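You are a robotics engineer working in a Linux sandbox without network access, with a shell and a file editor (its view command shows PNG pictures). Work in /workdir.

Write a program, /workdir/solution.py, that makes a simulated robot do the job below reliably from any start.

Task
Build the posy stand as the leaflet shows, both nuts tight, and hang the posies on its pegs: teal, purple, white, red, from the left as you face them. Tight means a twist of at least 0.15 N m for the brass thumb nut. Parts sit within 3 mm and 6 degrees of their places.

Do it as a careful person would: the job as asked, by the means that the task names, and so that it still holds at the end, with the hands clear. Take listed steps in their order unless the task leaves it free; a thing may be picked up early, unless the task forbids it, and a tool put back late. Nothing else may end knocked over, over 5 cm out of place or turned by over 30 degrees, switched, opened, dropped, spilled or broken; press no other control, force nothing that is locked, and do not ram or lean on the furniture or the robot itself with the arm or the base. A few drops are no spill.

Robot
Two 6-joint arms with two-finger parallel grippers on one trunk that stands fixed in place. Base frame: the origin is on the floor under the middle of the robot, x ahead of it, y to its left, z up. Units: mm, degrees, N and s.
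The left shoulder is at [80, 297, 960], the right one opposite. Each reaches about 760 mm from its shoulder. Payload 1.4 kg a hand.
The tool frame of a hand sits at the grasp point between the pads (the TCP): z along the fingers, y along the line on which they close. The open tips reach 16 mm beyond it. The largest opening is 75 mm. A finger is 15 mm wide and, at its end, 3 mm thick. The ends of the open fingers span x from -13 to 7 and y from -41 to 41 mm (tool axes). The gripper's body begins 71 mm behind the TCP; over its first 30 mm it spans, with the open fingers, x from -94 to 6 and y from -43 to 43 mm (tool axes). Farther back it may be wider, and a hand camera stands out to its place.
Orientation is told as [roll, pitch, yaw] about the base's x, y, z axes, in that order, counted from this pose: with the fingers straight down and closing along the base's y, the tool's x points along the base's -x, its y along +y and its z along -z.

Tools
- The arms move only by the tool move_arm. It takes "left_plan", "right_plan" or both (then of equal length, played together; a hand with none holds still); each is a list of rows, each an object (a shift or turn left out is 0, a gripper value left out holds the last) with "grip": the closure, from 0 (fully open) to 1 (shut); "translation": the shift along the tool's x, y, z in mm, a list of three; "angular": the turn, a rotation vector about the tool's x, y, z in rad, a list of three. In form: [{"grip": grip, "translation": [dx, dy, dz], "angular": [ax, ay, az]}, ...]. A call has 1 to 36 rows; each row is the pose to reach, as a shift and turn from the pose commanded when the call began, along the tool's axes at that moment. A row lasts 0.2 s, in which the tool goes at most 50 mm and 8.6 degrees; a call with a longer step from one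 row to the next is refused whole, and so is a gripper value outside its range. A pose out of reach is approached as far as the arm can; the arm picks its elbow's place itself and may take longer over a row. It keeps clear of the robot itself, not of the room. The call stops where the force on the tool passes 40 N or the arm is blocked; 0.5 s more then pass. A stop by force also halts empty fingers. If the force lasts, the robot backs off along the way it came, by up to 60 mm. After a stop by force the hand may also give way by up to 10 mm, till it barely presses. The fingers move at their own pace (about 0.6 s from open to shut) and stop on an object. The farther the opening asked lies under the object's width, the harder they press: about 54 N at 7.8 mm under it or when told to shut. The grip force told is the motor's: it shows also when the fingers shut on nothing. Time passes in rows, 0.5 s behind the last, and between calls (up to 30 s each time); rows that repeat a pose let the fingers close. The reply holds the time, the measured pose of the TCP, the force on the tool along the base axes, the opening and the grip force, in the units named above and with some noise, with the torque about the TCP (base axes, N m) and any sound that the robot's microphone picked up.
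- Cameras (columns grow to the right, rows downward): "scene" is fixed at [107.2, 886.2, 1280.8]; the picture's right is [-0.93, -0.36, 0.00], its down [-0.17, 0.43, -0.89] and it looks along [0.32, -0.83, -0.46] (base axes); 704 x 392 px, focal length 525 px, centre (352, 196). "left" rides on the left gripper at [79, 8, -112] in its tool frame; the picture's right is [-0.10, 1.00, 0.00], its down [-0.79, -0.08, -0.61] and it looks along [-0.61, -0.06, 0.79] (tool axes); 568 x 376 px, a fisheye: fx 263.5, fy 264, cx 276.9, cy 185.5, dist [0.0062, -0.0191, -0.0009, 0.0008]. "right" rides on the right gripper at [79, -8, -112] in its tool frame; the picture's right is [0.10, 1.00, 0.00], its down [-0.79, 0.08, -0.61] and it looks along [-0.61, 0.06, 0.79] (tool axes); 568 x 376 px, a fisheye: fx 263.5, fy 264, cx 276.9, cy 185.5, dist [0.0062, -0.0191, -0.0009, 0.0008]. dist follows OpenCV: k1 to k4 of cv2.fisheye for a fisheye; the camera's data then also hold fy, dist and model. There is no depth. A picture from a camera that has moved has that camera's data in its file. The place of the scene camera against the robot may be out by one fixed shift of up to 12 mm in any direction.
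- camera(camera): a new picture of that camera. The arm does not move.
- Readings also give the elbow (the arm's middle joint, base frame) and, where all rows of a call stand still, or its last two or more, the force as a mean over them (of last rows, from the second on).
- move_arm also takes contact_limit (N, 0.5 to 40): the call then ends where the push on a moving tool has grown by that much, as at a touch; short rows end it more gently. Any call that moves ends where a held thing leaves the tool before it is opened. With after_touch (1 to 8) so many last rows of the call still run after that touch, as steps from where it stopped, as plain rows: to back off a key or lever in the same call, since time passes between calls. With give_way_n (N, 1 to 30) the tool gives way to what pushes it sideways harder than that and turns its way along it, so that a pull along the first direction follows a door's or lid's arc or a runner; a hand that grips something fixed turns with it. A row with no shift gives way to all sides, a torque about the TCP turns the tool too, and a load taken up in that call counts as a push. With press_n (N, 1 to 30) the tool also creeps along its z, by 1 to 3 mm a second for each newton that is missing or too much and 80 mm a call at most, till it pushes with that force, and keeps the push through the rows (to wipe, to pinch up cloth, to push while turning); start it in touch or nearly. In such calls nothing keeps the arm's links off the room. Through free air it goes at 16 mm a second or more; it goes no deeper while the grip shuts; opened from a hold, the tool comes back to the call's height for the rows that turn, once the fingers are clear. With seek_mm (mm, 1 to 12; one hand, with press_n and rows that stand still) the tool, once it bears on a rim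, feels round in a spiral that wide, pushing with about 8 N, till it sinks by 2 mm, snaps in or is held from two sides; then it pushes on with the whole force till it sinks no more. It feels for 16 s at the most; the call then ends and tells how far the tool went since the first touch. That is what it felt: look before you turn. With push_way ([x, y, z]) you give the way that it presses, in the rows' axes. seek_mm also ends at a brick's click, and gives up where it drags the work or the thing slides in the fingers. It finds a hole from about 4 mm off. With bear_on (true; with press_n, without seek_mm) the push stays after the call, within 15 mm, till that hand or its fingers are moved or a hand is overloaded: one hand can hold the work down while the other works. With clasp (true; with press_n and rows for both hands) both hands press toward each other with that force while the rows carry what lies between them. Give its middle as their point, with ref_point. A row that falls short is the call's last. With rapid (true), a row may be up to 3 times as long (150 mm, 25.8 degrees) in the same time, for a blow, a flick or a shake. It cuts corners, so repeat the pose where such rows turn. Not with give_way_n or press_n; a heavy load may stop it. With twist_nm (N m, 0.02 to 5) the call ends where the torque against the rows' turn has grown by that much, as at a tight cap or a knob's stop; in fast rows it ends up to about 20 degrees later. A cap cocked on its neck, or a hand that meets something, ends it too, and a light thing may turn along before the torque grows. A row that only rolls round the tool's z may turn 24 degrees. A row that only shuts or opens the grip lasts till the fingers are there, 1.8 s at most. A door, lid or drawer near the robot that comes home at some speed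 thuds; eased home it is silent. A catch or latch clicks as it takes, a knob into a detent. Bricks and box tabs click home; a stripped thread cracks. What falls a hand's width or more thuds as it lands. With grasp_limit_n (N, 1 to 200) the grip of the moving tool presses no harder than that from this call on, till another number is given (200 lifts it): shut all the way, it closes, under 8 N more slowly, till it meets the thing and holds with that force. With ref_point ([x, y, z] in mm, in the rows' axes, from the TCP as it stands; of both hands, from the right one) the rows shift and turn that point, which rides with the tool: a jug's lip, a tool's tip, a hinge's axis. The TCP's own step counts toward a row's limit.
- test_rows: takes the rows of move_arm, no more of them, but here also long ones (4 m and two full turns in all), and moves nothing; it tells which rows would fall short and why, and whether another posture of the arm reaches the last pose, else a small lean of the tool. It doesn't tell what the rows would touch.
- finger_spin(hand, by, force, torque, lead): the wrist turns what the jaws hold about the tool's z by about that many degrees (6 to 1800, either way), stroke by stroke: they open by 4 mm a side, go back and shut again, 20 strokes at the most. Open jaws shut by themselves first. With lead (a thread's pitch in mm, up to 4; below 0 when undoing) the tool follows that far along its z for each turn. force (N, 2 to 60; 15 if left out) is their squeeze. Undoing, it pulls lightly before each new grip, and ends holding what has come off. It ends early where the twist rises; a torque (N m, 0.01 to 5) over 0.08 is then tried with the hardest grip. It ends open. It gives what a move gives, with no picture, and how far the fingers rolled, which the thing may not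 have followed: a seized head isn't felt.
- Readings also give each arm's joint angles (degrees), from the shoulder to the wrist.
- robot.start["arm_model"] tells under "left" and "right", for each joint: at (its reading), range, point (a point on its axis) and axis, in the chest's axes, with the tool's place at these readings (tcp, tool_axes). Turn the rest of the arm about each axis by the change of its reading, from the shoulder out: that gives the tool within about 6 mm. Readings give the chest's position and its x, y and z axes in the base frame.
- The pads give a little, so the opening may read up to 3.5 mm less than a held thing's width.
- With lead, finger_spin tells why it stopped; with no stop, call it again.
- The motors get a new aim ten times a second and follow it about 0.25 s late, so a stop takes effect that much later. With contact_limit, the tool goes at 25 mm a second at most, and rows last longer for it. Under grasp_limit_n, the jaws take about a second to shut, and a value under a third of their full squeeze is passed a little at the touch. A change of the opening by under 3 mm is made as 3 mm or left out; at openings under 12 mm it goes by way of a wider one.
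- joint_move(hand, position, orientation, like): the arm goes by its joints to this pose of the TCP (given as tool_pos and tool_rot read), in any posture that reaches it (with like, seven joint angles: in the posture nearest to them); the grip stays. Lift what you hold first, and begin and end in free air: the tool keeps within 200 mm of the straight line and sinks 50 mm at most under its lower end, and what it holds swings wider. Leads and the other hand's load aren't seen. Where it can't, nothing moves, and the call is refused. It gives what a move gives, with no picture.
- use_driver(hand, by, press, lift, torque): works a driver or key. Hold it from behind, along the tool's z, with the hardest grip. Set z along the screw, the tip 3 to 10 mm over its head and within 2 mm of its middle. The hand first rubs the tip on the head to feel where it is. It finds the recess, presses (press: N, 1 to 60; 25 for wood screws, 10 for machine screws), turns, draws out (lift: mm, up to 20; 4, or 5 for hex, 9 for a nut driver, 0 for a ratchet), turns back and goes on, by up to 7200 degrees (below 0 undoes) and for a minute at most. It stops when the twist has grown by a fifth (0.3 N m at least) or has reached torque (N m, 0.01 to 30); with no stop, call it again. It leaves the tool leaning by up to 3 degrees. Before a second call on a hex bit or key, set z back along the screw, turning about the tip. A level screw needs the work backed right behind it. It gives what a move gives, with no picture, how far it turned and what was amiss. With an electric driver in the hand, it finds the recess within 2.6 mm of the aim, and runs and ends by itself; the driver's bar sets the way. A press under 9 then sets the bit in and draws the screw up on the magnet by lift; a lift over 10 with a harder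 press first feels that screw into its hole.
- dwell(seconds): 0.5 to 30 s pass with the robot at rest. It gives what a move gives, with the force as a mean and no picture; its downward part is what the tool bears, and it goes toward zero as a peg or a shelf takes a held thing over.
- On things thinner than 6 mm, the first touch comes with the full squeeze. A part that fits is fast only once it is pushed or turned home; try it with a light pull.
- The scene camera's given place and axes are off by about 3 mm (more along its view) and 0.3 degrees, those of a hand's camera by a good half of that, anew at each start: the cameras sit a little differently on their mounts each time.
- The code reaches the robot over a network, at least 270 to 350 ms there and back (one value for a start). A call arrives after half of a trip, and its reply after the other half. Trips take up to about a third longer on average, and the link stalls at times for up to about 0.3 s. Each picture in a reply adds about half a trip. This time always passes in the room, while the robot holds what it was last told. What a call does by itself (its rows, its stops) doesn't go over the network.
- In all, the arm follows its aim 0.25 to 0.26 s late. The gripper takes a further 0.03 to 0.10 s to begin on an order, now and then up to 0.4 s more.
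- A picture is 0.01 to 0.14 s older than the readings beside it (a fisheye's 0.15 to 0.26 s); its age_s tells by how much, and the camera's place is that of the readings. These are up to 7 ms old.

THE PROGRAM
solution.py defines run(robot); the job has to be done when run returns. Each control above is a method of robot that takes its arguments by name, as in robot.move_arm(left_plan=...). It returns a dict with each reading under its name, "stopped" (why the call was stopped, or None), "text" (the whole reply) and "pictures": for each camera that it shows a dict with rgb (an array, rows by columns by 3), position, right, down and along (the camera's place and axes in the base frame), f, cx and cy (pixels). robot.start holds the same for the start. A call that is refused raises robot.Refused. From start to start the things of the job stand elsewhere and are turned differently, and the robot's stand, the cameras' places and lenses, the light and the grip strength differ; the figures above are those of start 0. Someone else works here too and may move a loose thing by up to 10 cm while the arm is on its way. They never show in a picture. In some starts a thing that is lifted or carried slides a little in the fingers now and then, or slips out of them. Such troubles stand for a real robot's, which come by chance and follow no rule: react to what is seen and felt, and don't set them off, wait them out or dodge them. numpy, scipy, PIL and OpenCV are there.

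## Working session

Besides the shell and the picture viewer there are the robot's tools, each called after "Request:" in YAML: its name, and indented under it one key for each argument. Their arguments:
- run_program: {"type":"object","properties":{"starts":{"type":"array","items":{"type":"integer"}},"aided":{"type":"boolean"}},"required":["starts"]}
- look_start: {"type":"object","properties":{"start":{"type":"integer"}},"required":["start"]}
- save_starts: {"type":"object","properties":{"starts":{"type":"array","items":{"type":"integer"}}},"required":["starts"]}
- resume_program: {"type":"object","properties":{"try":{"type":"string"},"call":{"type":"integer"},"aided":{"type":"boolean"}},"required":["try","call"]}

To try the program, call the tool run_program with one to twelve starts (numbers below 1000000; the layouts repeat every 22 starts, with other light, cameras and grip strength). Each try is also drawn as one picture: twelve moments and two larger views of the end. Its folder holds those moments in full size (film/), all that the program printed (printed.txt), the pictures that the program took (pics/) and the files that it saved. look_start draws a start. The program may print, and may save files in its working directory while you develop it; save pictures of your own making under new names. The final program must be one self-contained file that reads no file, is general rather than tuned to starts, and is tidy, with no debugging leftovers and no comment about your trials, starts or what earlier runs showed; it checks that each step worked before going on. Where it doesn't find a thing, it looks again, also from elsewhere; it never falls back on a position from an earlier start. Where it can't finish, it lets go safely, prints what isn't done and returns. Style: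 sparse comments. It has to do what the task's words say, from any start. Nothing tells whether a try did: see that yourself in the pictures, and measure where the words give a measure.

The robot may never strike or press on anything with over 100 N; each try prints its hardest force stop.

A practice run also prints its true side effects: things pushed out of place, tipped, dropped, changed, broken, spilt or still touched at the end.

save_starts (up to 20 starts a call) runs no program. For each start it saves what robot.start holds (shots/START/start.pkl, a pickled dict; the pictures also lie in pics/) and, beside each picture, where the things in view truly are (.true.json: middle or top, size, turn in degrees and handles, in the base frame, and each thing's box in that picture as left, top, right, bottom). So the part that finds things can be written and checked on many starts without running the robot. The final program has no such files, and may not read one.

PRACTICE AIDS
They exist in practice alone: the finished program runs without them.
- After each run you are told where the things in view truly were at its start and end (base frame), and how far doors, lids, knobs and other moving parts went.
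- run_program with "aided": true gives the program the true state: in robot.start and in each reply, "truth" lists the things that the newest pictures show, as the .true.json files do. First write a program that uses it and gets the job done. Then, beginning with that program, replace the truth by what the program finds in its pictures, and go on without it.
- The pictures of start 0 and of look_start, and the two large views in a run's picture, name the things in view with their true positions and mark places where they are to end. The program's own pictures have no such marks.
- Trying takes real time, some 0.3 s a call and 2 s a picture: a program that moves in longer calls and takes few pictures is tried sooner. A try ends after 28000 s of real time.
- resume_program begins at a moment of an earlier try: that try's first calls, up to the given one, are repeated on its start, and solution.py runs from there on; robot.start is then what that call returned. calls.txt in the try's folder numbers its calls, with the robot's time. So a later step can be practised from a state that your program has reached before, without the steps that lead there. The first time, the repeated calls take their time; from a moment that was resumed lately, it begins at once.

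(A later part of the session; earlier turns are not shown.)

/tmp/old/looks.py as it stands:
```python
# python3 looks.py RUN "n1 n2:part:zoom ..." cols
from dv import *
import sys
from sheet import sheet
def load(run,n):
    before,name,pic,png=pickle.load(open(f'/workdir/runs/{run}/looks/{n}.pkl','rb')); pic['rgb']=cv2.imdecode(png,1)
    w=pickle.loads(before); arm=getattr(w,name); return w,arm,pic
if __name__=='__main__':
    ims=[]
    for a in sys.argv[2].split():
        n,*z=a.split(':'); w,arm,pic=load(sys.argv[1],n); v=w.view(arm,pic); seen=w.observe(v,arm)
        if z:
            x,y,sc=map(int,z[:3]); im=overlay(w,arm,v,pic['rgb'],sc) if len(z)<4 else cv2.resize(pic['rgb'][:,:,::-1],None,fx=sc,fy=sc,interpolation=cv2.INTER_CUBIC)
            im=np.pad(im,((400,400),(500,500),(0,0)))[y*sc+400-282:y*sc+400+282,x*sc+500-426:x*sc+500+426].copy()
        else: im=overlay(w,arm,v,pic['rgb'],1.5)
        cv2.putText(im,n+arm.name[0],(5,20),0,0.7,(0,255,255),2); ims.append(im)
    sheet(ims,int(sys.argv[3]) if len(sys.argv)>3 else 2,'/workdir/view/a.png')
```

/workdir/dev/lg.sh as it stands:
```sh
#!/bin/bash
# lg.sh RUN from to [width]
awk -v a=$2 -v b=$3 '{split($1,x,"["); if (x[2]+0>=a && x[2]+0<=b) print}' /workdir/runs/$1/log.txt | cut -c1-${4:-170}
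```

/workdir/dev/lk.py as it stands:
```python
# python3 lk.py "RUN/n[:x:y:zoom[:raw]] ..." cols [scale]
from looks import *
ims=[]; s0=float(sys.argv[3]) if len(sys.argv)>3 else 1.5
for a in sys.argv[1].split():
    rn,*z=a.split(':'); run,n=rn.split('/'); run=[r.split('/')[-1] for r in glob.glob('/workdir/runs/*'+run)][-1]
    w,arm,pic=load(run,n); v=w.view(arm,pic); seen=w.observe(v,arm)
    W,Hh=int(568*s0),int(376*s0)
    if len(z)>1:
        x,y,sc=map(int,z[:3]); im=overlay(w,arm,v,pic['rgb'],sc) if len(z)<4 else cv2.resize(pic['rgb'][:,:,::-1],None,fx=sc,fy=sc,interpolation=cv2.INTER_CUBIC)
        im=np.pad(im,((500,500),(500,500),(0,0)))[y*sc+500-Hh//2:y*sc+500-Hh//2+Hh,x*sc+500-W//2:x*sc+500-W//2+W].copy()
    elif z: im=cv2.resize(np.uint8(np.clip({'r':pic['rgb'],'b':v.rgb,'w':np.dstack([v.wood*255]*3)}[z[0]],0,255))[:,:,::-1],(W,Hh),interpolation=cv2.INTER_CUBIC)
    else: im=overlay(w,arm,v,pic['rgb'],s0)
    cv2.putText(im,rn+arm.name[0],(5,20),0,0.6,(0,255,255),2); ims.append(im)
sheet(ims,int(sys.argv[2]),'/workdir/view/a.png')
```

Request:
run_program:
  starts: [308,310,311,312,314,315,316,317,319,321,322,323]
  aided: true

```text
start 308: the program ran to its end; ended at 2251 s after 735 calls; force stops 0; side effects: none; picture: runs/062_start308/film.png
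truly, at the start (base frame, mm): stand base middle [591.0, 94.0, 753.0], turned -112.0 degrees; square post middle [564.0, 312.0, 751.0], turned -92.0 degrees; square post middle [567.0, 411.0, 751.0], turned -85.0 degrees; peg rail middle [374.0, 285.0, 751.0], turned 84.0 degrees; teal posy middle [512.0, -221.0, 751.0], turned -103.0 degrees; purple posy middle [355.0, -191.0, 751.0], turned -90.0 degrees; white posy middle [301.0, -83.0, 751.0], turned -87.0 degrees; red posy middle [593.0, -115.0, 751.0], turned -93.0 degrees; brass thumb nut middle [248.0, 217.0, 747.0], turned 11.0 degrees; brass thumb nut middle [333.0, 9.0, 747.0], turned -55.0 degrees
truly, at the end (base frame, mm): stand base middle [466.0, 77.0, 753.0], turned -90.0 degrees; square post middle [465.0, -57.0, 860.0], turned -92.0 degrees; square post middle [467.0, 212.0, 860.0], turned -93.0 degrees; peg rail middle [449.0, 78.0, 952.0], turned -90.0 degrees; teal posy middle [440.0, 168.0, 894.0], turned -89.0 degrees; purple posy middle [442.0, 108.0, 893.0], turned -90.0 degrees; white posy middle [452.0, 48.0, 891.0], turned -91.0 degrees; red posy middle [439.0, -12.0, 894.0], turned -91.0 degrees; brass thumb nut middle [467.0, 212.0, 970.0], turned 65.0 degrees; brass thumb nut middle [465.0, -57.0, 970.0], turned -113.0 degrees; red berry cluster middle [522.0, 567.0, 766.0], turned 169.0 degrees; cream rose middle [522.0, 643.0, 766.0], turned 132.0 degrees; teal succulent middle [600.0, 567.0, 765.0], turned -117.0 degrees
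[641 1956] SETBACK in pick : the white slipped out
[734 2244] DONE
[735 2250] END cpu 163

start 310: the program ran to its end; ended at 2175 s after 710 calls; force stops 0; side effects: none; picture: runs/062_start310/film.png
truly, at the start (base frame, mm): stand base middle [617.0, -41.0, 753.0], turned 89.0 degrees; square post middle [566.0, 149.0, 751.0], turned -91.0 degrees; square post middle [620.0, 217.0, 751.0], turned -96.0 degrees; peg rail middle [367.0, -12.0, 751.0], turned -97.0 degrees; teal posy middle [538.0, -347.0, 751.0], turned -93.0 degrees; purple posy middle [302.0, -350.0, 751.0], turned -94.0 degrees; white posy middle [301.0, -245.0, 751.0], turned -111.0 degrees; red posy middle [478.0, -249.0, 751.0], turned -99.0 degrees; brass thumb nut middle [262.0, 7.0, 747.0], turned 135.0 degrees; brass thumb nut middle [284.0, -86.0, 747.0], turned 88.0 degrees
truly, at the end (base frame, mm): stand base middle [474.0, 67.0, 753.0], turned -77.0 degrees; square post middle [443.0, 198.0, 861.0], turned 101.0 degrees; square post middle [504.0, -64.0, 861.0], turned 101.0 degrees; peg rail middle [457.0, 63.0, 952.0], turned -77.0 degrees; teal posy middle [437.0, 151.0, 891.0], turned -77.0 degrees; purple posy middle [440.0, 90.0, 894.0], turned -78.0 degrees; white posy middle [454.0, 31.0, 894.0], turned -77.0 degrees; red posy middle [468.0, -27.0, 894.0], turned -77.0 degrees; brass thumb nut middle [443.0, 197.0, 970.0], turned 161.0 degrees; brass thumb nut middle [504.0, -64.0, 970.0], turned -42.0 degrees; red berry cluster middle [522.0, 417.0, 766.0], turned 169.0 degrees; cream rose middle [522.0, 493.0, 766.0], turned 132.0 degrees; teal succulent middle [600.0, 417.0, 765.0], turned -117.0 degrees; cream rose middle [600.0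, 493.0, 766.0], turned -154.0 degrees; drilled board middle [600.0, 455.0, 749.0], turned -90.0 degrees
[709 2170] DONE
[710 2175] END cpu 161

start 311: the program ran to its end; ended at 2203 s after 734 calls; force stops 0; side effects: none; picture: runs/062_start311/film.png
truly, at the start (base frame, mm): stand base middle [579.0, 31.0, 753.0], turned -91.0 degrees; square post middle [650.0, 271.0, 751.0], turned -91.0 degrees; square post middle [498.0, 315.0, 751.0], turned -91.0 degrees; peg rail middle [477.0, 76.0, 751.0], turned -91.0 degrees; teal posy middle [544.0, -246.0, 751.0], turned -95.0 degrees; purple posy middle [375.0, -269.0, 751.0], turned -95.0 degrees; white posy middle [344.0, -112.0, 751.0], turned -94.0 degrees; red posy middle [554.0, -170.0, 751.0], turned -90.0 degrees; brass thumb nut middle [372.0, -39.0, 747.0], turned -100.0 degrees; brass thumb nut middle [315.0, -22.0, 747.0], turned 75.0 degrees; red berry cluster middle [572.0, 517.0, 766.0], turned 169.0 degrees
truly, at the end (base frame, mm): stand base middle [459.0, 62.0, 753.0], turned -89.0 degrees; square post middle [457.0, 197.0, 860.0], turned -92.0 degrees; square post middle [461.0, -73.0, 860.0], turned -91.0 degrees; peg rail middle [441.0, 62.0, 952.0], turned -89.0 degrees; teal posy middle [430.0, 152.0, 894.0], turned -88.0 degrees; purple posy middle [430.0, 92.0, 894.0], turned -87.0 degrees; white posy middle [431.0, 32.0, 894.0], turned -90.0 degrees; red posy middle [437.0, -28.0, 893.0], turned -88.0 degrees; brass thumb nut middle [461.0, -73.0, 970.0], turned -97.0 degrees; brass thumb nut middle [457.0, 197.0, 970.0], turned 111.0 degrees; red berry cluster middle [572.0, 517.0, 766.0], turned 169.0 degrees; cream rose middle [572.0,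 593.0, 766.0], turned 132.0 degrees
[733 2197] DONE
[734 2203] END cpu 152

start 312: the program ran to its end; ended at 2070 s after 686 calls; force stops 0; side effects: none; picture: runs/062_start312/film.png
truly, at the start (base frame, mm): stand base middle [557.0, -4.0, 753.0], turned -80.0 degrees; square post middle [498.0, 206.0, 751.0], turned -94.0 degrees; square post middle [545.0, 306.0, 751.0], turned -97.0 degrees; peg rail middle [407.0, 8.0, 751.0], turned -88.0 degrees; teal posy middle [504.0, -319.0, 751.0], turned -97.0 degrees; purple posy middle [300.0, -302.0, 751.0], turned -90.0 degrees; white posy middle [284.0, -224.0, 751.0], turned -86.0 degrees; red posy middle [559.0, -227.0, 751.0], turned -76.0 degrees; brass thumb nut middle [312.0, -12.0, 747.0], turned -15.0 degrees; brass thumb nut middle [242.0, -68.0, 747.0], turned -104.0 degrees
truly, at the end (base frame, mm): stand base middle [455.0, 54.0, 753.0], turned -84.0 degrees; square post middle [471.0, -80.0, 861.0], turned -85.0 degrees; square post middle [440.0, 188.0, 861.0], turned -176.0 degrees; peg rail middle [438.0, 52.0, 952.0], turned -84.0 degrees; teal posy middle [420.0, 140.0, 893.0], turned -84.0 degrees; purple posy middle [424.0, 81.0, 894.0], turned -84.0 degrees; white posy middle [431.0, 21.0, 894.0], turned -85.0 degrees; red posy middle [439.0, -39.0, 894.0], turned -84.0 degrees; brass thumb nut middle [440.0, 188.0, 970.0], turned -27.0 degrees; brass thumb nut middle [471.0, -80.0, 970.0], turned 164.0 degrees; red berry cluster middle [522.0, 467.0, 766.0], turned 169.0 degrees; cream rose middle [522.0, 543.0, 766.0], turned 132.0 degrees; teal succulent middle [600.0, 467.0, 765.0], turned -117.0 degrees; cream rose middle [600.0, 543.0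, 766.0], turned -154.0 degrees; drilled board middle [600.0, 505.0, 749.0], turned -90.0 degrees
[685 2063] DONE
[686 2070] END cpu 134

start 314: the program ran to its end; ended at 2481 s after 809 calls; force stops 0; side effects: none; picture: runs/062_start314/film.png
truly, at the start (base frame, mm): stand base middle [614.0, 98.0, 753.0], turned -98.0 degrees; square post middle [558.0, 304.0, 751.0], turned -87.0 degrees; square post middle [560.0, 367.0, 751.0], turned -98.0 degrees; peg rail middle [464.0, 97.0, 751.0], turned -91.0 degrees; teal posy middle [540.0, -235.0, 751.0], turned -87.0 degrees; purple posy middle [374.0, -197.0, 751.0], turned -82.0 degrees; white posy middle [380.0, -117.0, 751.0], turned -86.0 degrees; red posy middle [663.0, -139.0, 751.0], turned -63.0 degrees; brass thumb nut middle [350.0, 94.0, 747.0], turned 57.0 degrees; brass thumb nut middle [327.0, 181.0, 747.0], turned 91.0 degrees
truly, at the end (base frame, mm): stand base middle [469.0, 81.0, 753.0], turned -92.0 degrees; square post middle [465.0, -53.0, 861.0], turned -94.0 degrees; square post middle [474.0, 216.0, 860.0], turned -94.0 degrees; peg rail middle [452.0, 83.0, 952.0], turned -91.0 degrees; teal posy middle [444.0, 173.0, 894.0], turned -90.0 degrees; purple posy middle [443.0, 113.0, 894.0], turned -92.0 degrees; white posy middle [442.0, 53.0, 894.0], turned -91.0 degrees; red posy middle [728.0, -53.0, 751.0], turned -143.0 degrees; brass thumb nut middle [465.0, -53.0, 970.0], turned -20.0 degrees; brass thumb nut middle [473.0, 216.0, 970.0], turned 118.0 degrees; red berry cluster middle [572.0, 567.0, 766.0], turned 169.0 degrees
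[682 2033] SETBACK in confirm : the red isn't where it was
[710 2122] SETBACK in plan_shove : can't get at the red
[766 2297] SETBACK in plan_shove : can't get at the red
[778 2352] SETBACK in plan_shove : can't get at the red
[797 2425] SETBACK in plan_shove : can't get at the red
[808 2467] SETBACK in plan_shove : can't get at the red
[808 2467] FAILED dev limit ["the red isn't on the stand"]
[809 2481] END cpu 207

start 315: the program ran to its end; ended at 2456 s after 851 calls; force stops 0; side effects: none; picture: runs/062_start315/film.png
truly, at the start (base frame, mm): stand base middle [648.0, 120.0, 753.0], turned 86.0 degrees; square post middle [512.0, 378.0, 751.0], turned -90.0 degrees; square post middle [686.0, 329.0, 751.0], turned -88.0 degrees; peg rail middle [405.0, 157.0, 751.0], turned -97.0 degrees; teal posy middle [493.0, -159.0, 751.0], turned -81.0 degrees; purple posy middle [301.0, -177.0, 751.0], turned -99.0 degrees; white posy middle [312.0, -58.0, 751.0], turned -103.0 degrees; red posy middle [499.0, -74.0, 751.0], turned -82.0 degrees; brass thumb nut middle [302.0, 16.0, 747.0], turned -65.0 degrees; brass thumb nut middle [237.0, 95.0, 747.0], turned 22.0 degrees
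truly, at the end (base frame, mm): stand base middle [460.0, 138.0, 753.0], turned -68.0 degrees; square post middle [410.0, 264.0, 861.0], turned 109.0 degrees; square post middle [509.0, 13.0, 860.0], turned 109.0 degrees; peg rail middle [443.0, 132.0, 952.0], turned -68.0 degrees; teal posy middle [402.0, 213.0, 893.0], turned -68.0 degrees; purple posy middle [427.0, 158.0, 893.0], turned -69.0 degrees; white posy middle [449.0, 102.0, 893.0], turned -69.0 degrees; red posy middle [468.0, 45.0, 894.0], turned -66.0 degrees; brass thumb nut middle [509.0, 13.0, 970.0], turned -17.0 degrees; brass thumb nut middle [410.0, 264.0, 970.0], turned 81.0 degrees; red berry cluster middle [522.0, 617.0, 766.0], turned 169.0 degrees
[850 2449] DONE
[851 2456] END cpu 161

start 316: the program ran to its end; ended at 2329 s after 779 calls; force stops 0; side effects: none; picture: runs/062_start316/film.png
truly, at the start (base frame, mm): stand base middle [523.0, 57.0, 753.0], turned 91.0 degrees; square post middle [488.0, 256.0, 751.0], turned -88.0 degrees; square post middle [586.0, 349.0, 751.0], turned -65.0 degrees; peg rail middle [422.0, 34.0, 751.0], turned 91.0 degrees; teal posy middle [527.0, -263.0, 751.0], turned -110.0 degrees; purple posy middle [338.0, -256.0, 751.0], turned -82.0 degrees; white posy middle [304.0, -157.0, 751.0], turned -94.0 degrees; red posy middle [461.0, -170.0, 751.0], turned -84.0 degrees; brass thumb nut middle [303.0, 38.0, 747.0], turned 42.0 degrees; brass thumb nut middle [327.0, -30.0, 747.0], turned 37.0 degrees
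truly, at the end (base frame, mm): stand base middle [457.0, 100.0, 753.0], turned -87.0 degrees; square post middle [449.0, 235.0, 860.0], turned 90.0 degrees; square post middle [464.0, -35.0, 860.0], turned 91.0 degrees; peg rail middle [439.0, 99.0, 952.0], turned -87.0 degrees; teal posy middle [437.0, 189.0, 891.0], turned -86.0 degrees; purple posy middle [434.0, 128.0, 892.0], turned -86.0 degrees; white posy middle [432.0, 68.0, 894.0], turned -85.0 degrees; red posy middle [439.0, 9.0, 893.0], turned -84.0 degrees; brass thumb nut middle [449.0, 235.0, 970.0], turned 52.0 degrees; brass thumb nut middle [464.0, -35.0, 970.0], turned 3.0 degrees; red berry cluster middle [522.0, 517.0, 766.0], turned 169.0 degrees; cream rose middle [522.0, 593.0, 766.0], turned 132.0 degrees; drilled board middle [600.0, 555.0, 749.0], turned -90.0 degrees
[777 2316] DONE
[779 2329] END cpu 150

start 317: the program ran to its end; ended at 2158 s after 684 calls; force stops 0; side effects: none; picture: runs/062_start317/film.png
truly, at the start (base frame, mm): stand base middle [515.0, 105.0, 753.0], turned -98.0 degrees; square post middle [513.0, 319.0, 751.0], turned -85.0 degrees; square post middle [432.0, 405.0, 751.0], turned -80.0 degrees; peg rail middle [327.0, 142.0, 751.0], turned -80.0 degrees; teal posy middle [461.0, -209.0, 751.0], turned -97.0 degrees; purple posy middle [247.0, -214.0, 751.0], turned -102.0 degrees; white posy middle [293.0, -116.0, 751.0], turned -89.0 degrees; red posy middle [458.0, -113.0, 751.0], turned -88.0 degrees; brass thumb nut middle [230.0, 45.0, 747.0], turned 103.0 degrees; brass thumb nut middle [211.0, -45.0, 747.0], turned -104.0 degrees; red berry cluster middle [472.0, 567.0, 766.0], turned 169.0 degrees; teal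 succulent middle [550.0, 567.0, 765.0], turned -117.0 degrees; posy stand leaflet middle [776.0, 207.0, 873.0], turned -98.0 degrees
truly, at the end (base frame, mm): stand base middle [478.0, 95.0, 753.0], turned -88.0 degrees; square post middle [474.0, 230.0, 861.0], turned -91.0 degrees; square post middle [483.0, -39.0, 861.0], turned 179.0 degrees; peg rail middle [461.0, 95.0, 952.0], turned -88.0 degrees; teal posy middle [449.0, 185.0, 894.0], turned -87.0 degrees; purple posy middle [452.0, 125.0, 893.0], turned -87.0 degrees; white posy middle [453.0, 65.0, 894.0], turned -86.0 degrees; red posy middle [457.0, 5.0, 893.0], turned -90.0 degrees; brass thumb nut middle [474.0, 230.0, 970.0], turned -152.0 degrees; brass thumb nut middle [483.0, -39.0, 970.0], turned 82.0 degrees
[683 2150] DONE
[684 2158] END cpu 148

start 319: the program ran to its end; ended at 2341 s after 749 calls; force stops 0; side effects: none; picture: runs/062_start319/film.png
truly, at the start (base frame, mm): stand base middle [531.0, 146.0, 753.0], turned -85.0 degrees; square post middle [598.0, 364.0, 751.0], turned -84.0 degrees; square post middle [566.0, 452.0, 751.0], turned -74.0 degrees; peg rail middle [394.0, 133.0, 751.0], turned -102.0 degrees; teal posy middle [507.0, -148.0, 751.0], turned -79.0 degrees; purple posy middle [335.0, -146.0, 751.0], turned -93.0 degrees; white posy middle [338.0, -70.0, 751.0], turned -88.0 degrees; red posy middle [504.0, -70.0, 751.0], turned -90.0 degrees; brass thumb nut middle [296.0, 72.0, 747.0], turned 119.0 degrees; brass thumb nut middle [285.0, 21.0, 747.0], turned -109.0 degrees
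truly, at the end (base frame, mm): stand base middle [476.0, 83.0, 753.0], turned -86.0 degrees; square post middle [466.0, 217.0, 860.0], turned -89.0 degrees; square post middle [485.0, -52.0, 860.0], turned -178.0 degrees; peg rail middle [458.0, 83.0, 952.0], turned -86.0 degrees; teal posy middle [440.0, 172.0, 894.0], turned -86.0 degrees; purple posy middle [451.0, 112.0, 893.0], turned -87.0 degrees; white posy middle [464.0, 53.0, 891.0], turned -86.0 degrees; red posy middle [459.0, -8.0, 893.0], turned -87.0 degrees; brass thumb nut middle [466.0, 217.0, 970.0], turned -145.0 degrees; brass thumb nut middle [485.0, -52.0, 970.0], turned 178.0 degrees; red berry cluster middle [522.0, 617.0, 766.0], turned 169.0 degrees; cream rose middle [522.0, 693.0, 766.0], turned 132.0 degrees
[747 2323] DONE
[749 2341] END cpu 178

start 321: the program ran to its end; ended at 2373 s after 781 calls; force stops 0; side effects: none; picture: runs/062_start321/film.png
truly, at the start (base frame, mm): stand base middle [578.0, 161.0, 753.0], turned -108.0 degrees; square post middle [563.0, 356.0, 751.0], turned -90.0 degrees; square post middle [533.0, 423.0, 751.0], turned -83.0 degrees; peg rail middle [386.0, 203.0, 751.0], turned -94.0 degrees; teal posy middle [511.0, -165.0, 751.0], turned -103.0 degrees; purple posy middle [304.0, -146.0, 751.0], turned -84.0 degrees; white posy middle [294.0, -32.0, 751.0], turned -105.0 degrees; red posy middle [526.0, -73.0, 751.0], turned -93.0 degrees; brass thumb nut middle [312.0, 308.0, 747.0], turned 10.0 degrees; brass thumb nut middle [266.0, 97.0, 747.0], turned 161.0 degrees; red berry cluster middle [522.0, 617.0, 766.0], turned 169.0 degrees
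truly, at the end (base frame, mm): stand base middle [458.0, 69.0, 753.0], turned -88.0 degrees; square post middle [453.0, 204.0, 860.0], turned -91.0 degrees; square post middle [462.0, -65.0, 860.0], turned -90.0 degrees; peg rail middle [440.0, 68.0, 952.0], turned -88.0 degrees; teal posy middle [428.0, 158.0, 894.0], turned -88.0 degrees; purple posy middle [442.0, 98.0, 891.0], turned -86.0 degrees; white posy middle [433.0, 38.0, 893.0], turned -86.0 degrees; red posy middle [432.0, -22.0, 894.0], turned -80.0 degrees; brass thumb nut middle [453.0, 204.0, 970.0], turned -84.0 degrees; brass thumb nut middle [462.0, -65.0, 970.0], turned 38.0 degrees; red berry cluster middle [522.0, 617.0, 766.0], turned 169.0 degrees
[780 2367] DONE
[781 2372] END cpu 147

start 322: the program ran to its end; ended at 2314 s after 746 calls; force stops 0; side effects: none; picture: runs/062_start322/film.png
truly, at the start (base frame, mm): stand base middle [544.0, 55.0, 753.0], turned 104.0 degrees; square post middle [511.0, 256.0, 751.0], turned -88.0 degrees; square post middle [552.0, 358.0, 751.0], turned -76.0 degrees; peg rail middle [381.0, 26.0, 751.0], turned -76.0 degrees; teal posy middle [496.0, -247.0, 751.0], turned -80.0 degrees; purple posy middle [241.0, -280.0, 751.0], turned -92.0 degrees; white posy middle [282.0, -190.0, 751.0], turned -87.0 degrees; red posy middle [454.0, -170.0, 751.0], turned -90.0 degrees; brass thumb nut middle [205.0, 136.0, 747.0], turned -51.0 degrees; brass thumb nut middle [208.0, -66.0, 747.0], turned -57.0 degrees
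truly, at the end (base frame, mm): stand base middle [476.0, 39.0, 753.0], turned -96.0 degrees; square post middle [490.0, 173.0, 860.0], turned -9.0 degrees; square post middle [461.0, -95.0, 860.0], turned -8.0 degrees; peg rail middle [459.0, 42.0, 952.0], turned -96.0 degrees; teal posy middle [458.0, 133.0, 894.0], turned -95.0 degrees; purple posy middle [451.0, 73.0, 894.0], turned -96.0 degrees; white posy middle [446.0, 13.0, 894.0], turned -97.0 degrees; red posy middle [442.0, -47.0, 893.0], turned -95.0 degrees; brass thumb nut middle [490.0, 173.0, 970.0], turned 90.0 degrees; brass thumb nut middle [461.0, -95.0, 970.0], turned 57.0 degrees; red berry cluster middle [472.0, 517.0, 766.0], turned 169.0 degrees; cream rose middle [472.0, 593.0, 766.0], turned 132.0 degrees; teal succulent middle [550.0, 517.0, 765.0], turned -117.0 degrees; drilled board middle [550.0, 555.0, 749.0], turned -90.0 degrees; cream rose middle [550.0, 593.0, 766.0], turned -154.0 degrees
[745 2306] DONE
[746 2314] END cpu 162

start 323: the program ran to its end; ended at 2335 s after 772 calls; force stops 0; side effects: none; picture: runs/062_start323/film.png
truly, at the start (base frame, mm): stand base middle [554.0, 114.0, 753.0], turned 97.0 degrees; square post middle [519.0, 317.0, 751.0], turned -91.0 degrees; square post middle [594.0, 374.0, 751.0], turned -85.0 degrees; peg rail middle [434.0, 121.0, 751.0], turned -87.0 degrees; teal posy middle [524.0, -215.0, 751.0], turned -77.0 degrees; purple posy middle [302.0, -210.0, 751.0], turned -104.0 degrees; white posy middle [328.0, -111.0, 751.0], turned -105.0 degrees; red posy middle [552.0, -121.0, 751.0], turned -92.0 degrees; brass thumb nut middle [302.0, 39.0, 747.0], turned -51.0 degrees; brass thumb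 nut middle [226.0, -88.0, 747.0], turned 7.0 degrees
truly, at the end (base frame, mm): stand base middle [444.0, 91.0, 753.0], turned -77.0 degrees; square post middle [413.0, 222.0, 861.0], turned 101.0 degrees; square post middle [475.0, -40.0, 860.0], turned 101.0 degrees; peg rail middle [427.0, 87.0, 952.0], turned -77.0 degrees; teal posy middle [397.0, 172.0, 894.0], turned -60.0 degrees; purple posy middle [419.0, 116.0, 892.0], turned -69.0 degrees; white posy middle [424.0, 56.0, 894.0], turned -78.0 degrees; red posy middle [438.0, -3.0, 894.0], turned -77.0 degrees; brass thumb nut middle [413.0, 222.0, 970.0], turned -62.0 degrees; brass thumb nut middle [475.0, -40.0, 970.0], turned 83.0 degrees; red berry cluster middle [522.0, 567.0, 766.0], turned 169.0 degrees; cream rose middle [522.0, 643.0, 766.0], turned 132.0 degrees; teal succulent middle [600.0, 567.0, 765.0], turned -117.0 degrees
[695 2106] SETBACK in confirm : the red isn't where it was
[771 2326] DONE
[772 2334] END cpu 158
```

```bash
cd /workdir/dev; export OMP_NUM_THREADS=1; grep STEP /workdir/runs/062_start314/log.txt | tail -6 | tr '\n' ';'; ./lg.sh 062_start314 678 770 150 | grep -E "red|SETB" | head -40; python3 lk.py "062_start314/682 062_start314/710" 2 1.2
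```

```text
[675 2011] STEP hang red 90.0;[697 2086] STEP hang red 90.0;[727 2180] STEP hang red 90.0;[778 2352] STEP hang red 90.0;[797 2425] STEP hang red 90.0;[808 2467] STEP hang red 90.0;[679 2031] > confirm right red
[680 2031] look right red!0.00/0.02 0.3s
[682 2033] look right red!0.00/0.02 0.2s
[682 2033] SETBACK in confirm : the red isn't where it was
[686 2048]    red known [674. -70. 751.] yaw 24 tilt 1 | true ([716.0, -56.0, 751.0], -67.0, 90)
[697 2086] look right red+1.00/1.00 0.6s
[697 2086]    red sure [682. -72. 747.] yaw 24 tilt 1 | true ([716.0, -56.0, 751.0], -67.0, 90)
[697 2086] STEP hang red 90.0
[697 2086] > hang red 90.0
[697 2086] > free_up red
[697 2086] > tease_out red
[697 2086] > plan_shove red
[699 2096] > confirm right red
[700 2096] look right base+0.74/0.51 rail+0.95/0.83 post+1.00/1.00 teal+0.98/0.96 purple+0.97/0.94 white+1.00/1.00 red+0.93/0.83 nut+1.00/1.00 0.2s
[707 2114]    red known [684. -24. 746.] yaw -23 tilt 3 | true ([715.0, -51.0, 751.0], -113.0, 90)
[710 2122] look right red+0.98/0.97 0.7s
[710 2122]    red sure [677. -28. 749.] yaw -24 tilt 1 | true ([715.0, -51.0, 751.0], -113.0, 90)
[710 2122] > tease_out red
[710 2122] > plan_shove red
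[710 2122] SETBACK in plan_shove : can't get at the red
[724 2173]    red known [691. -15. 733.] yaw -27 tilt 5 | true ([715.0, -51.0, 751.0], -113.0, 90)
[727 2180] look right red+0.98/0.92 0.8s
[727 2180]    red sure [678. -27. 744.] yaw -25 tilt 3 | true ([715.0, -51.0, 751.0], -113.0, 90)
[727 2180] STEP hang red 90.0
[727 2180] > hang red 90.0
[727 2180] > free_up red
[727 2180] > tease_out red
[727 2180] > plan_shove red
[729 2190] > confirm right red
[730 2190] look right base+1.00/1.00 post+1.00/1.00 red+0.98/0.92 0.2s
[741 2220]    red known [687. -47. 745.] yaw -11 tilt 5 | true ([730.0, -60.0, 751.0], -98.0, 90)
[744 2226] look right base+0.74/0.39 rail+0.83/0.76 post+0.94/0.87 post+1.00/0.96 teal+0.88/0.87 purple+0.93/0.87 white+0.87/0.76 red+0.86/0.75 nut+0.
[748 2242] look left base+0.67/0.53 post+1.00/1.00 red+0.96/0.93 0.6s
[748 2242]    red sure [688. -53. 751.] yaw -7 tilt 1 | true ([730.0, -60.0, 751.0], -98.0, 90)
[748 2242] > tease_out red
[748 2242] > plan_shove red
[751 2261] > confirm right red
[752 2261] look right base+0.96/0.81 post+0.99/0.97 red+0.82/0.70 0.2s
[760 2284]    red known [717. -11. 738.] yaw -54 tilt 3 | true ([728.0, -53.0, 751.0], -143.0, 90)
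[763 2292] look right red+0.88/0.76 0.7s
```

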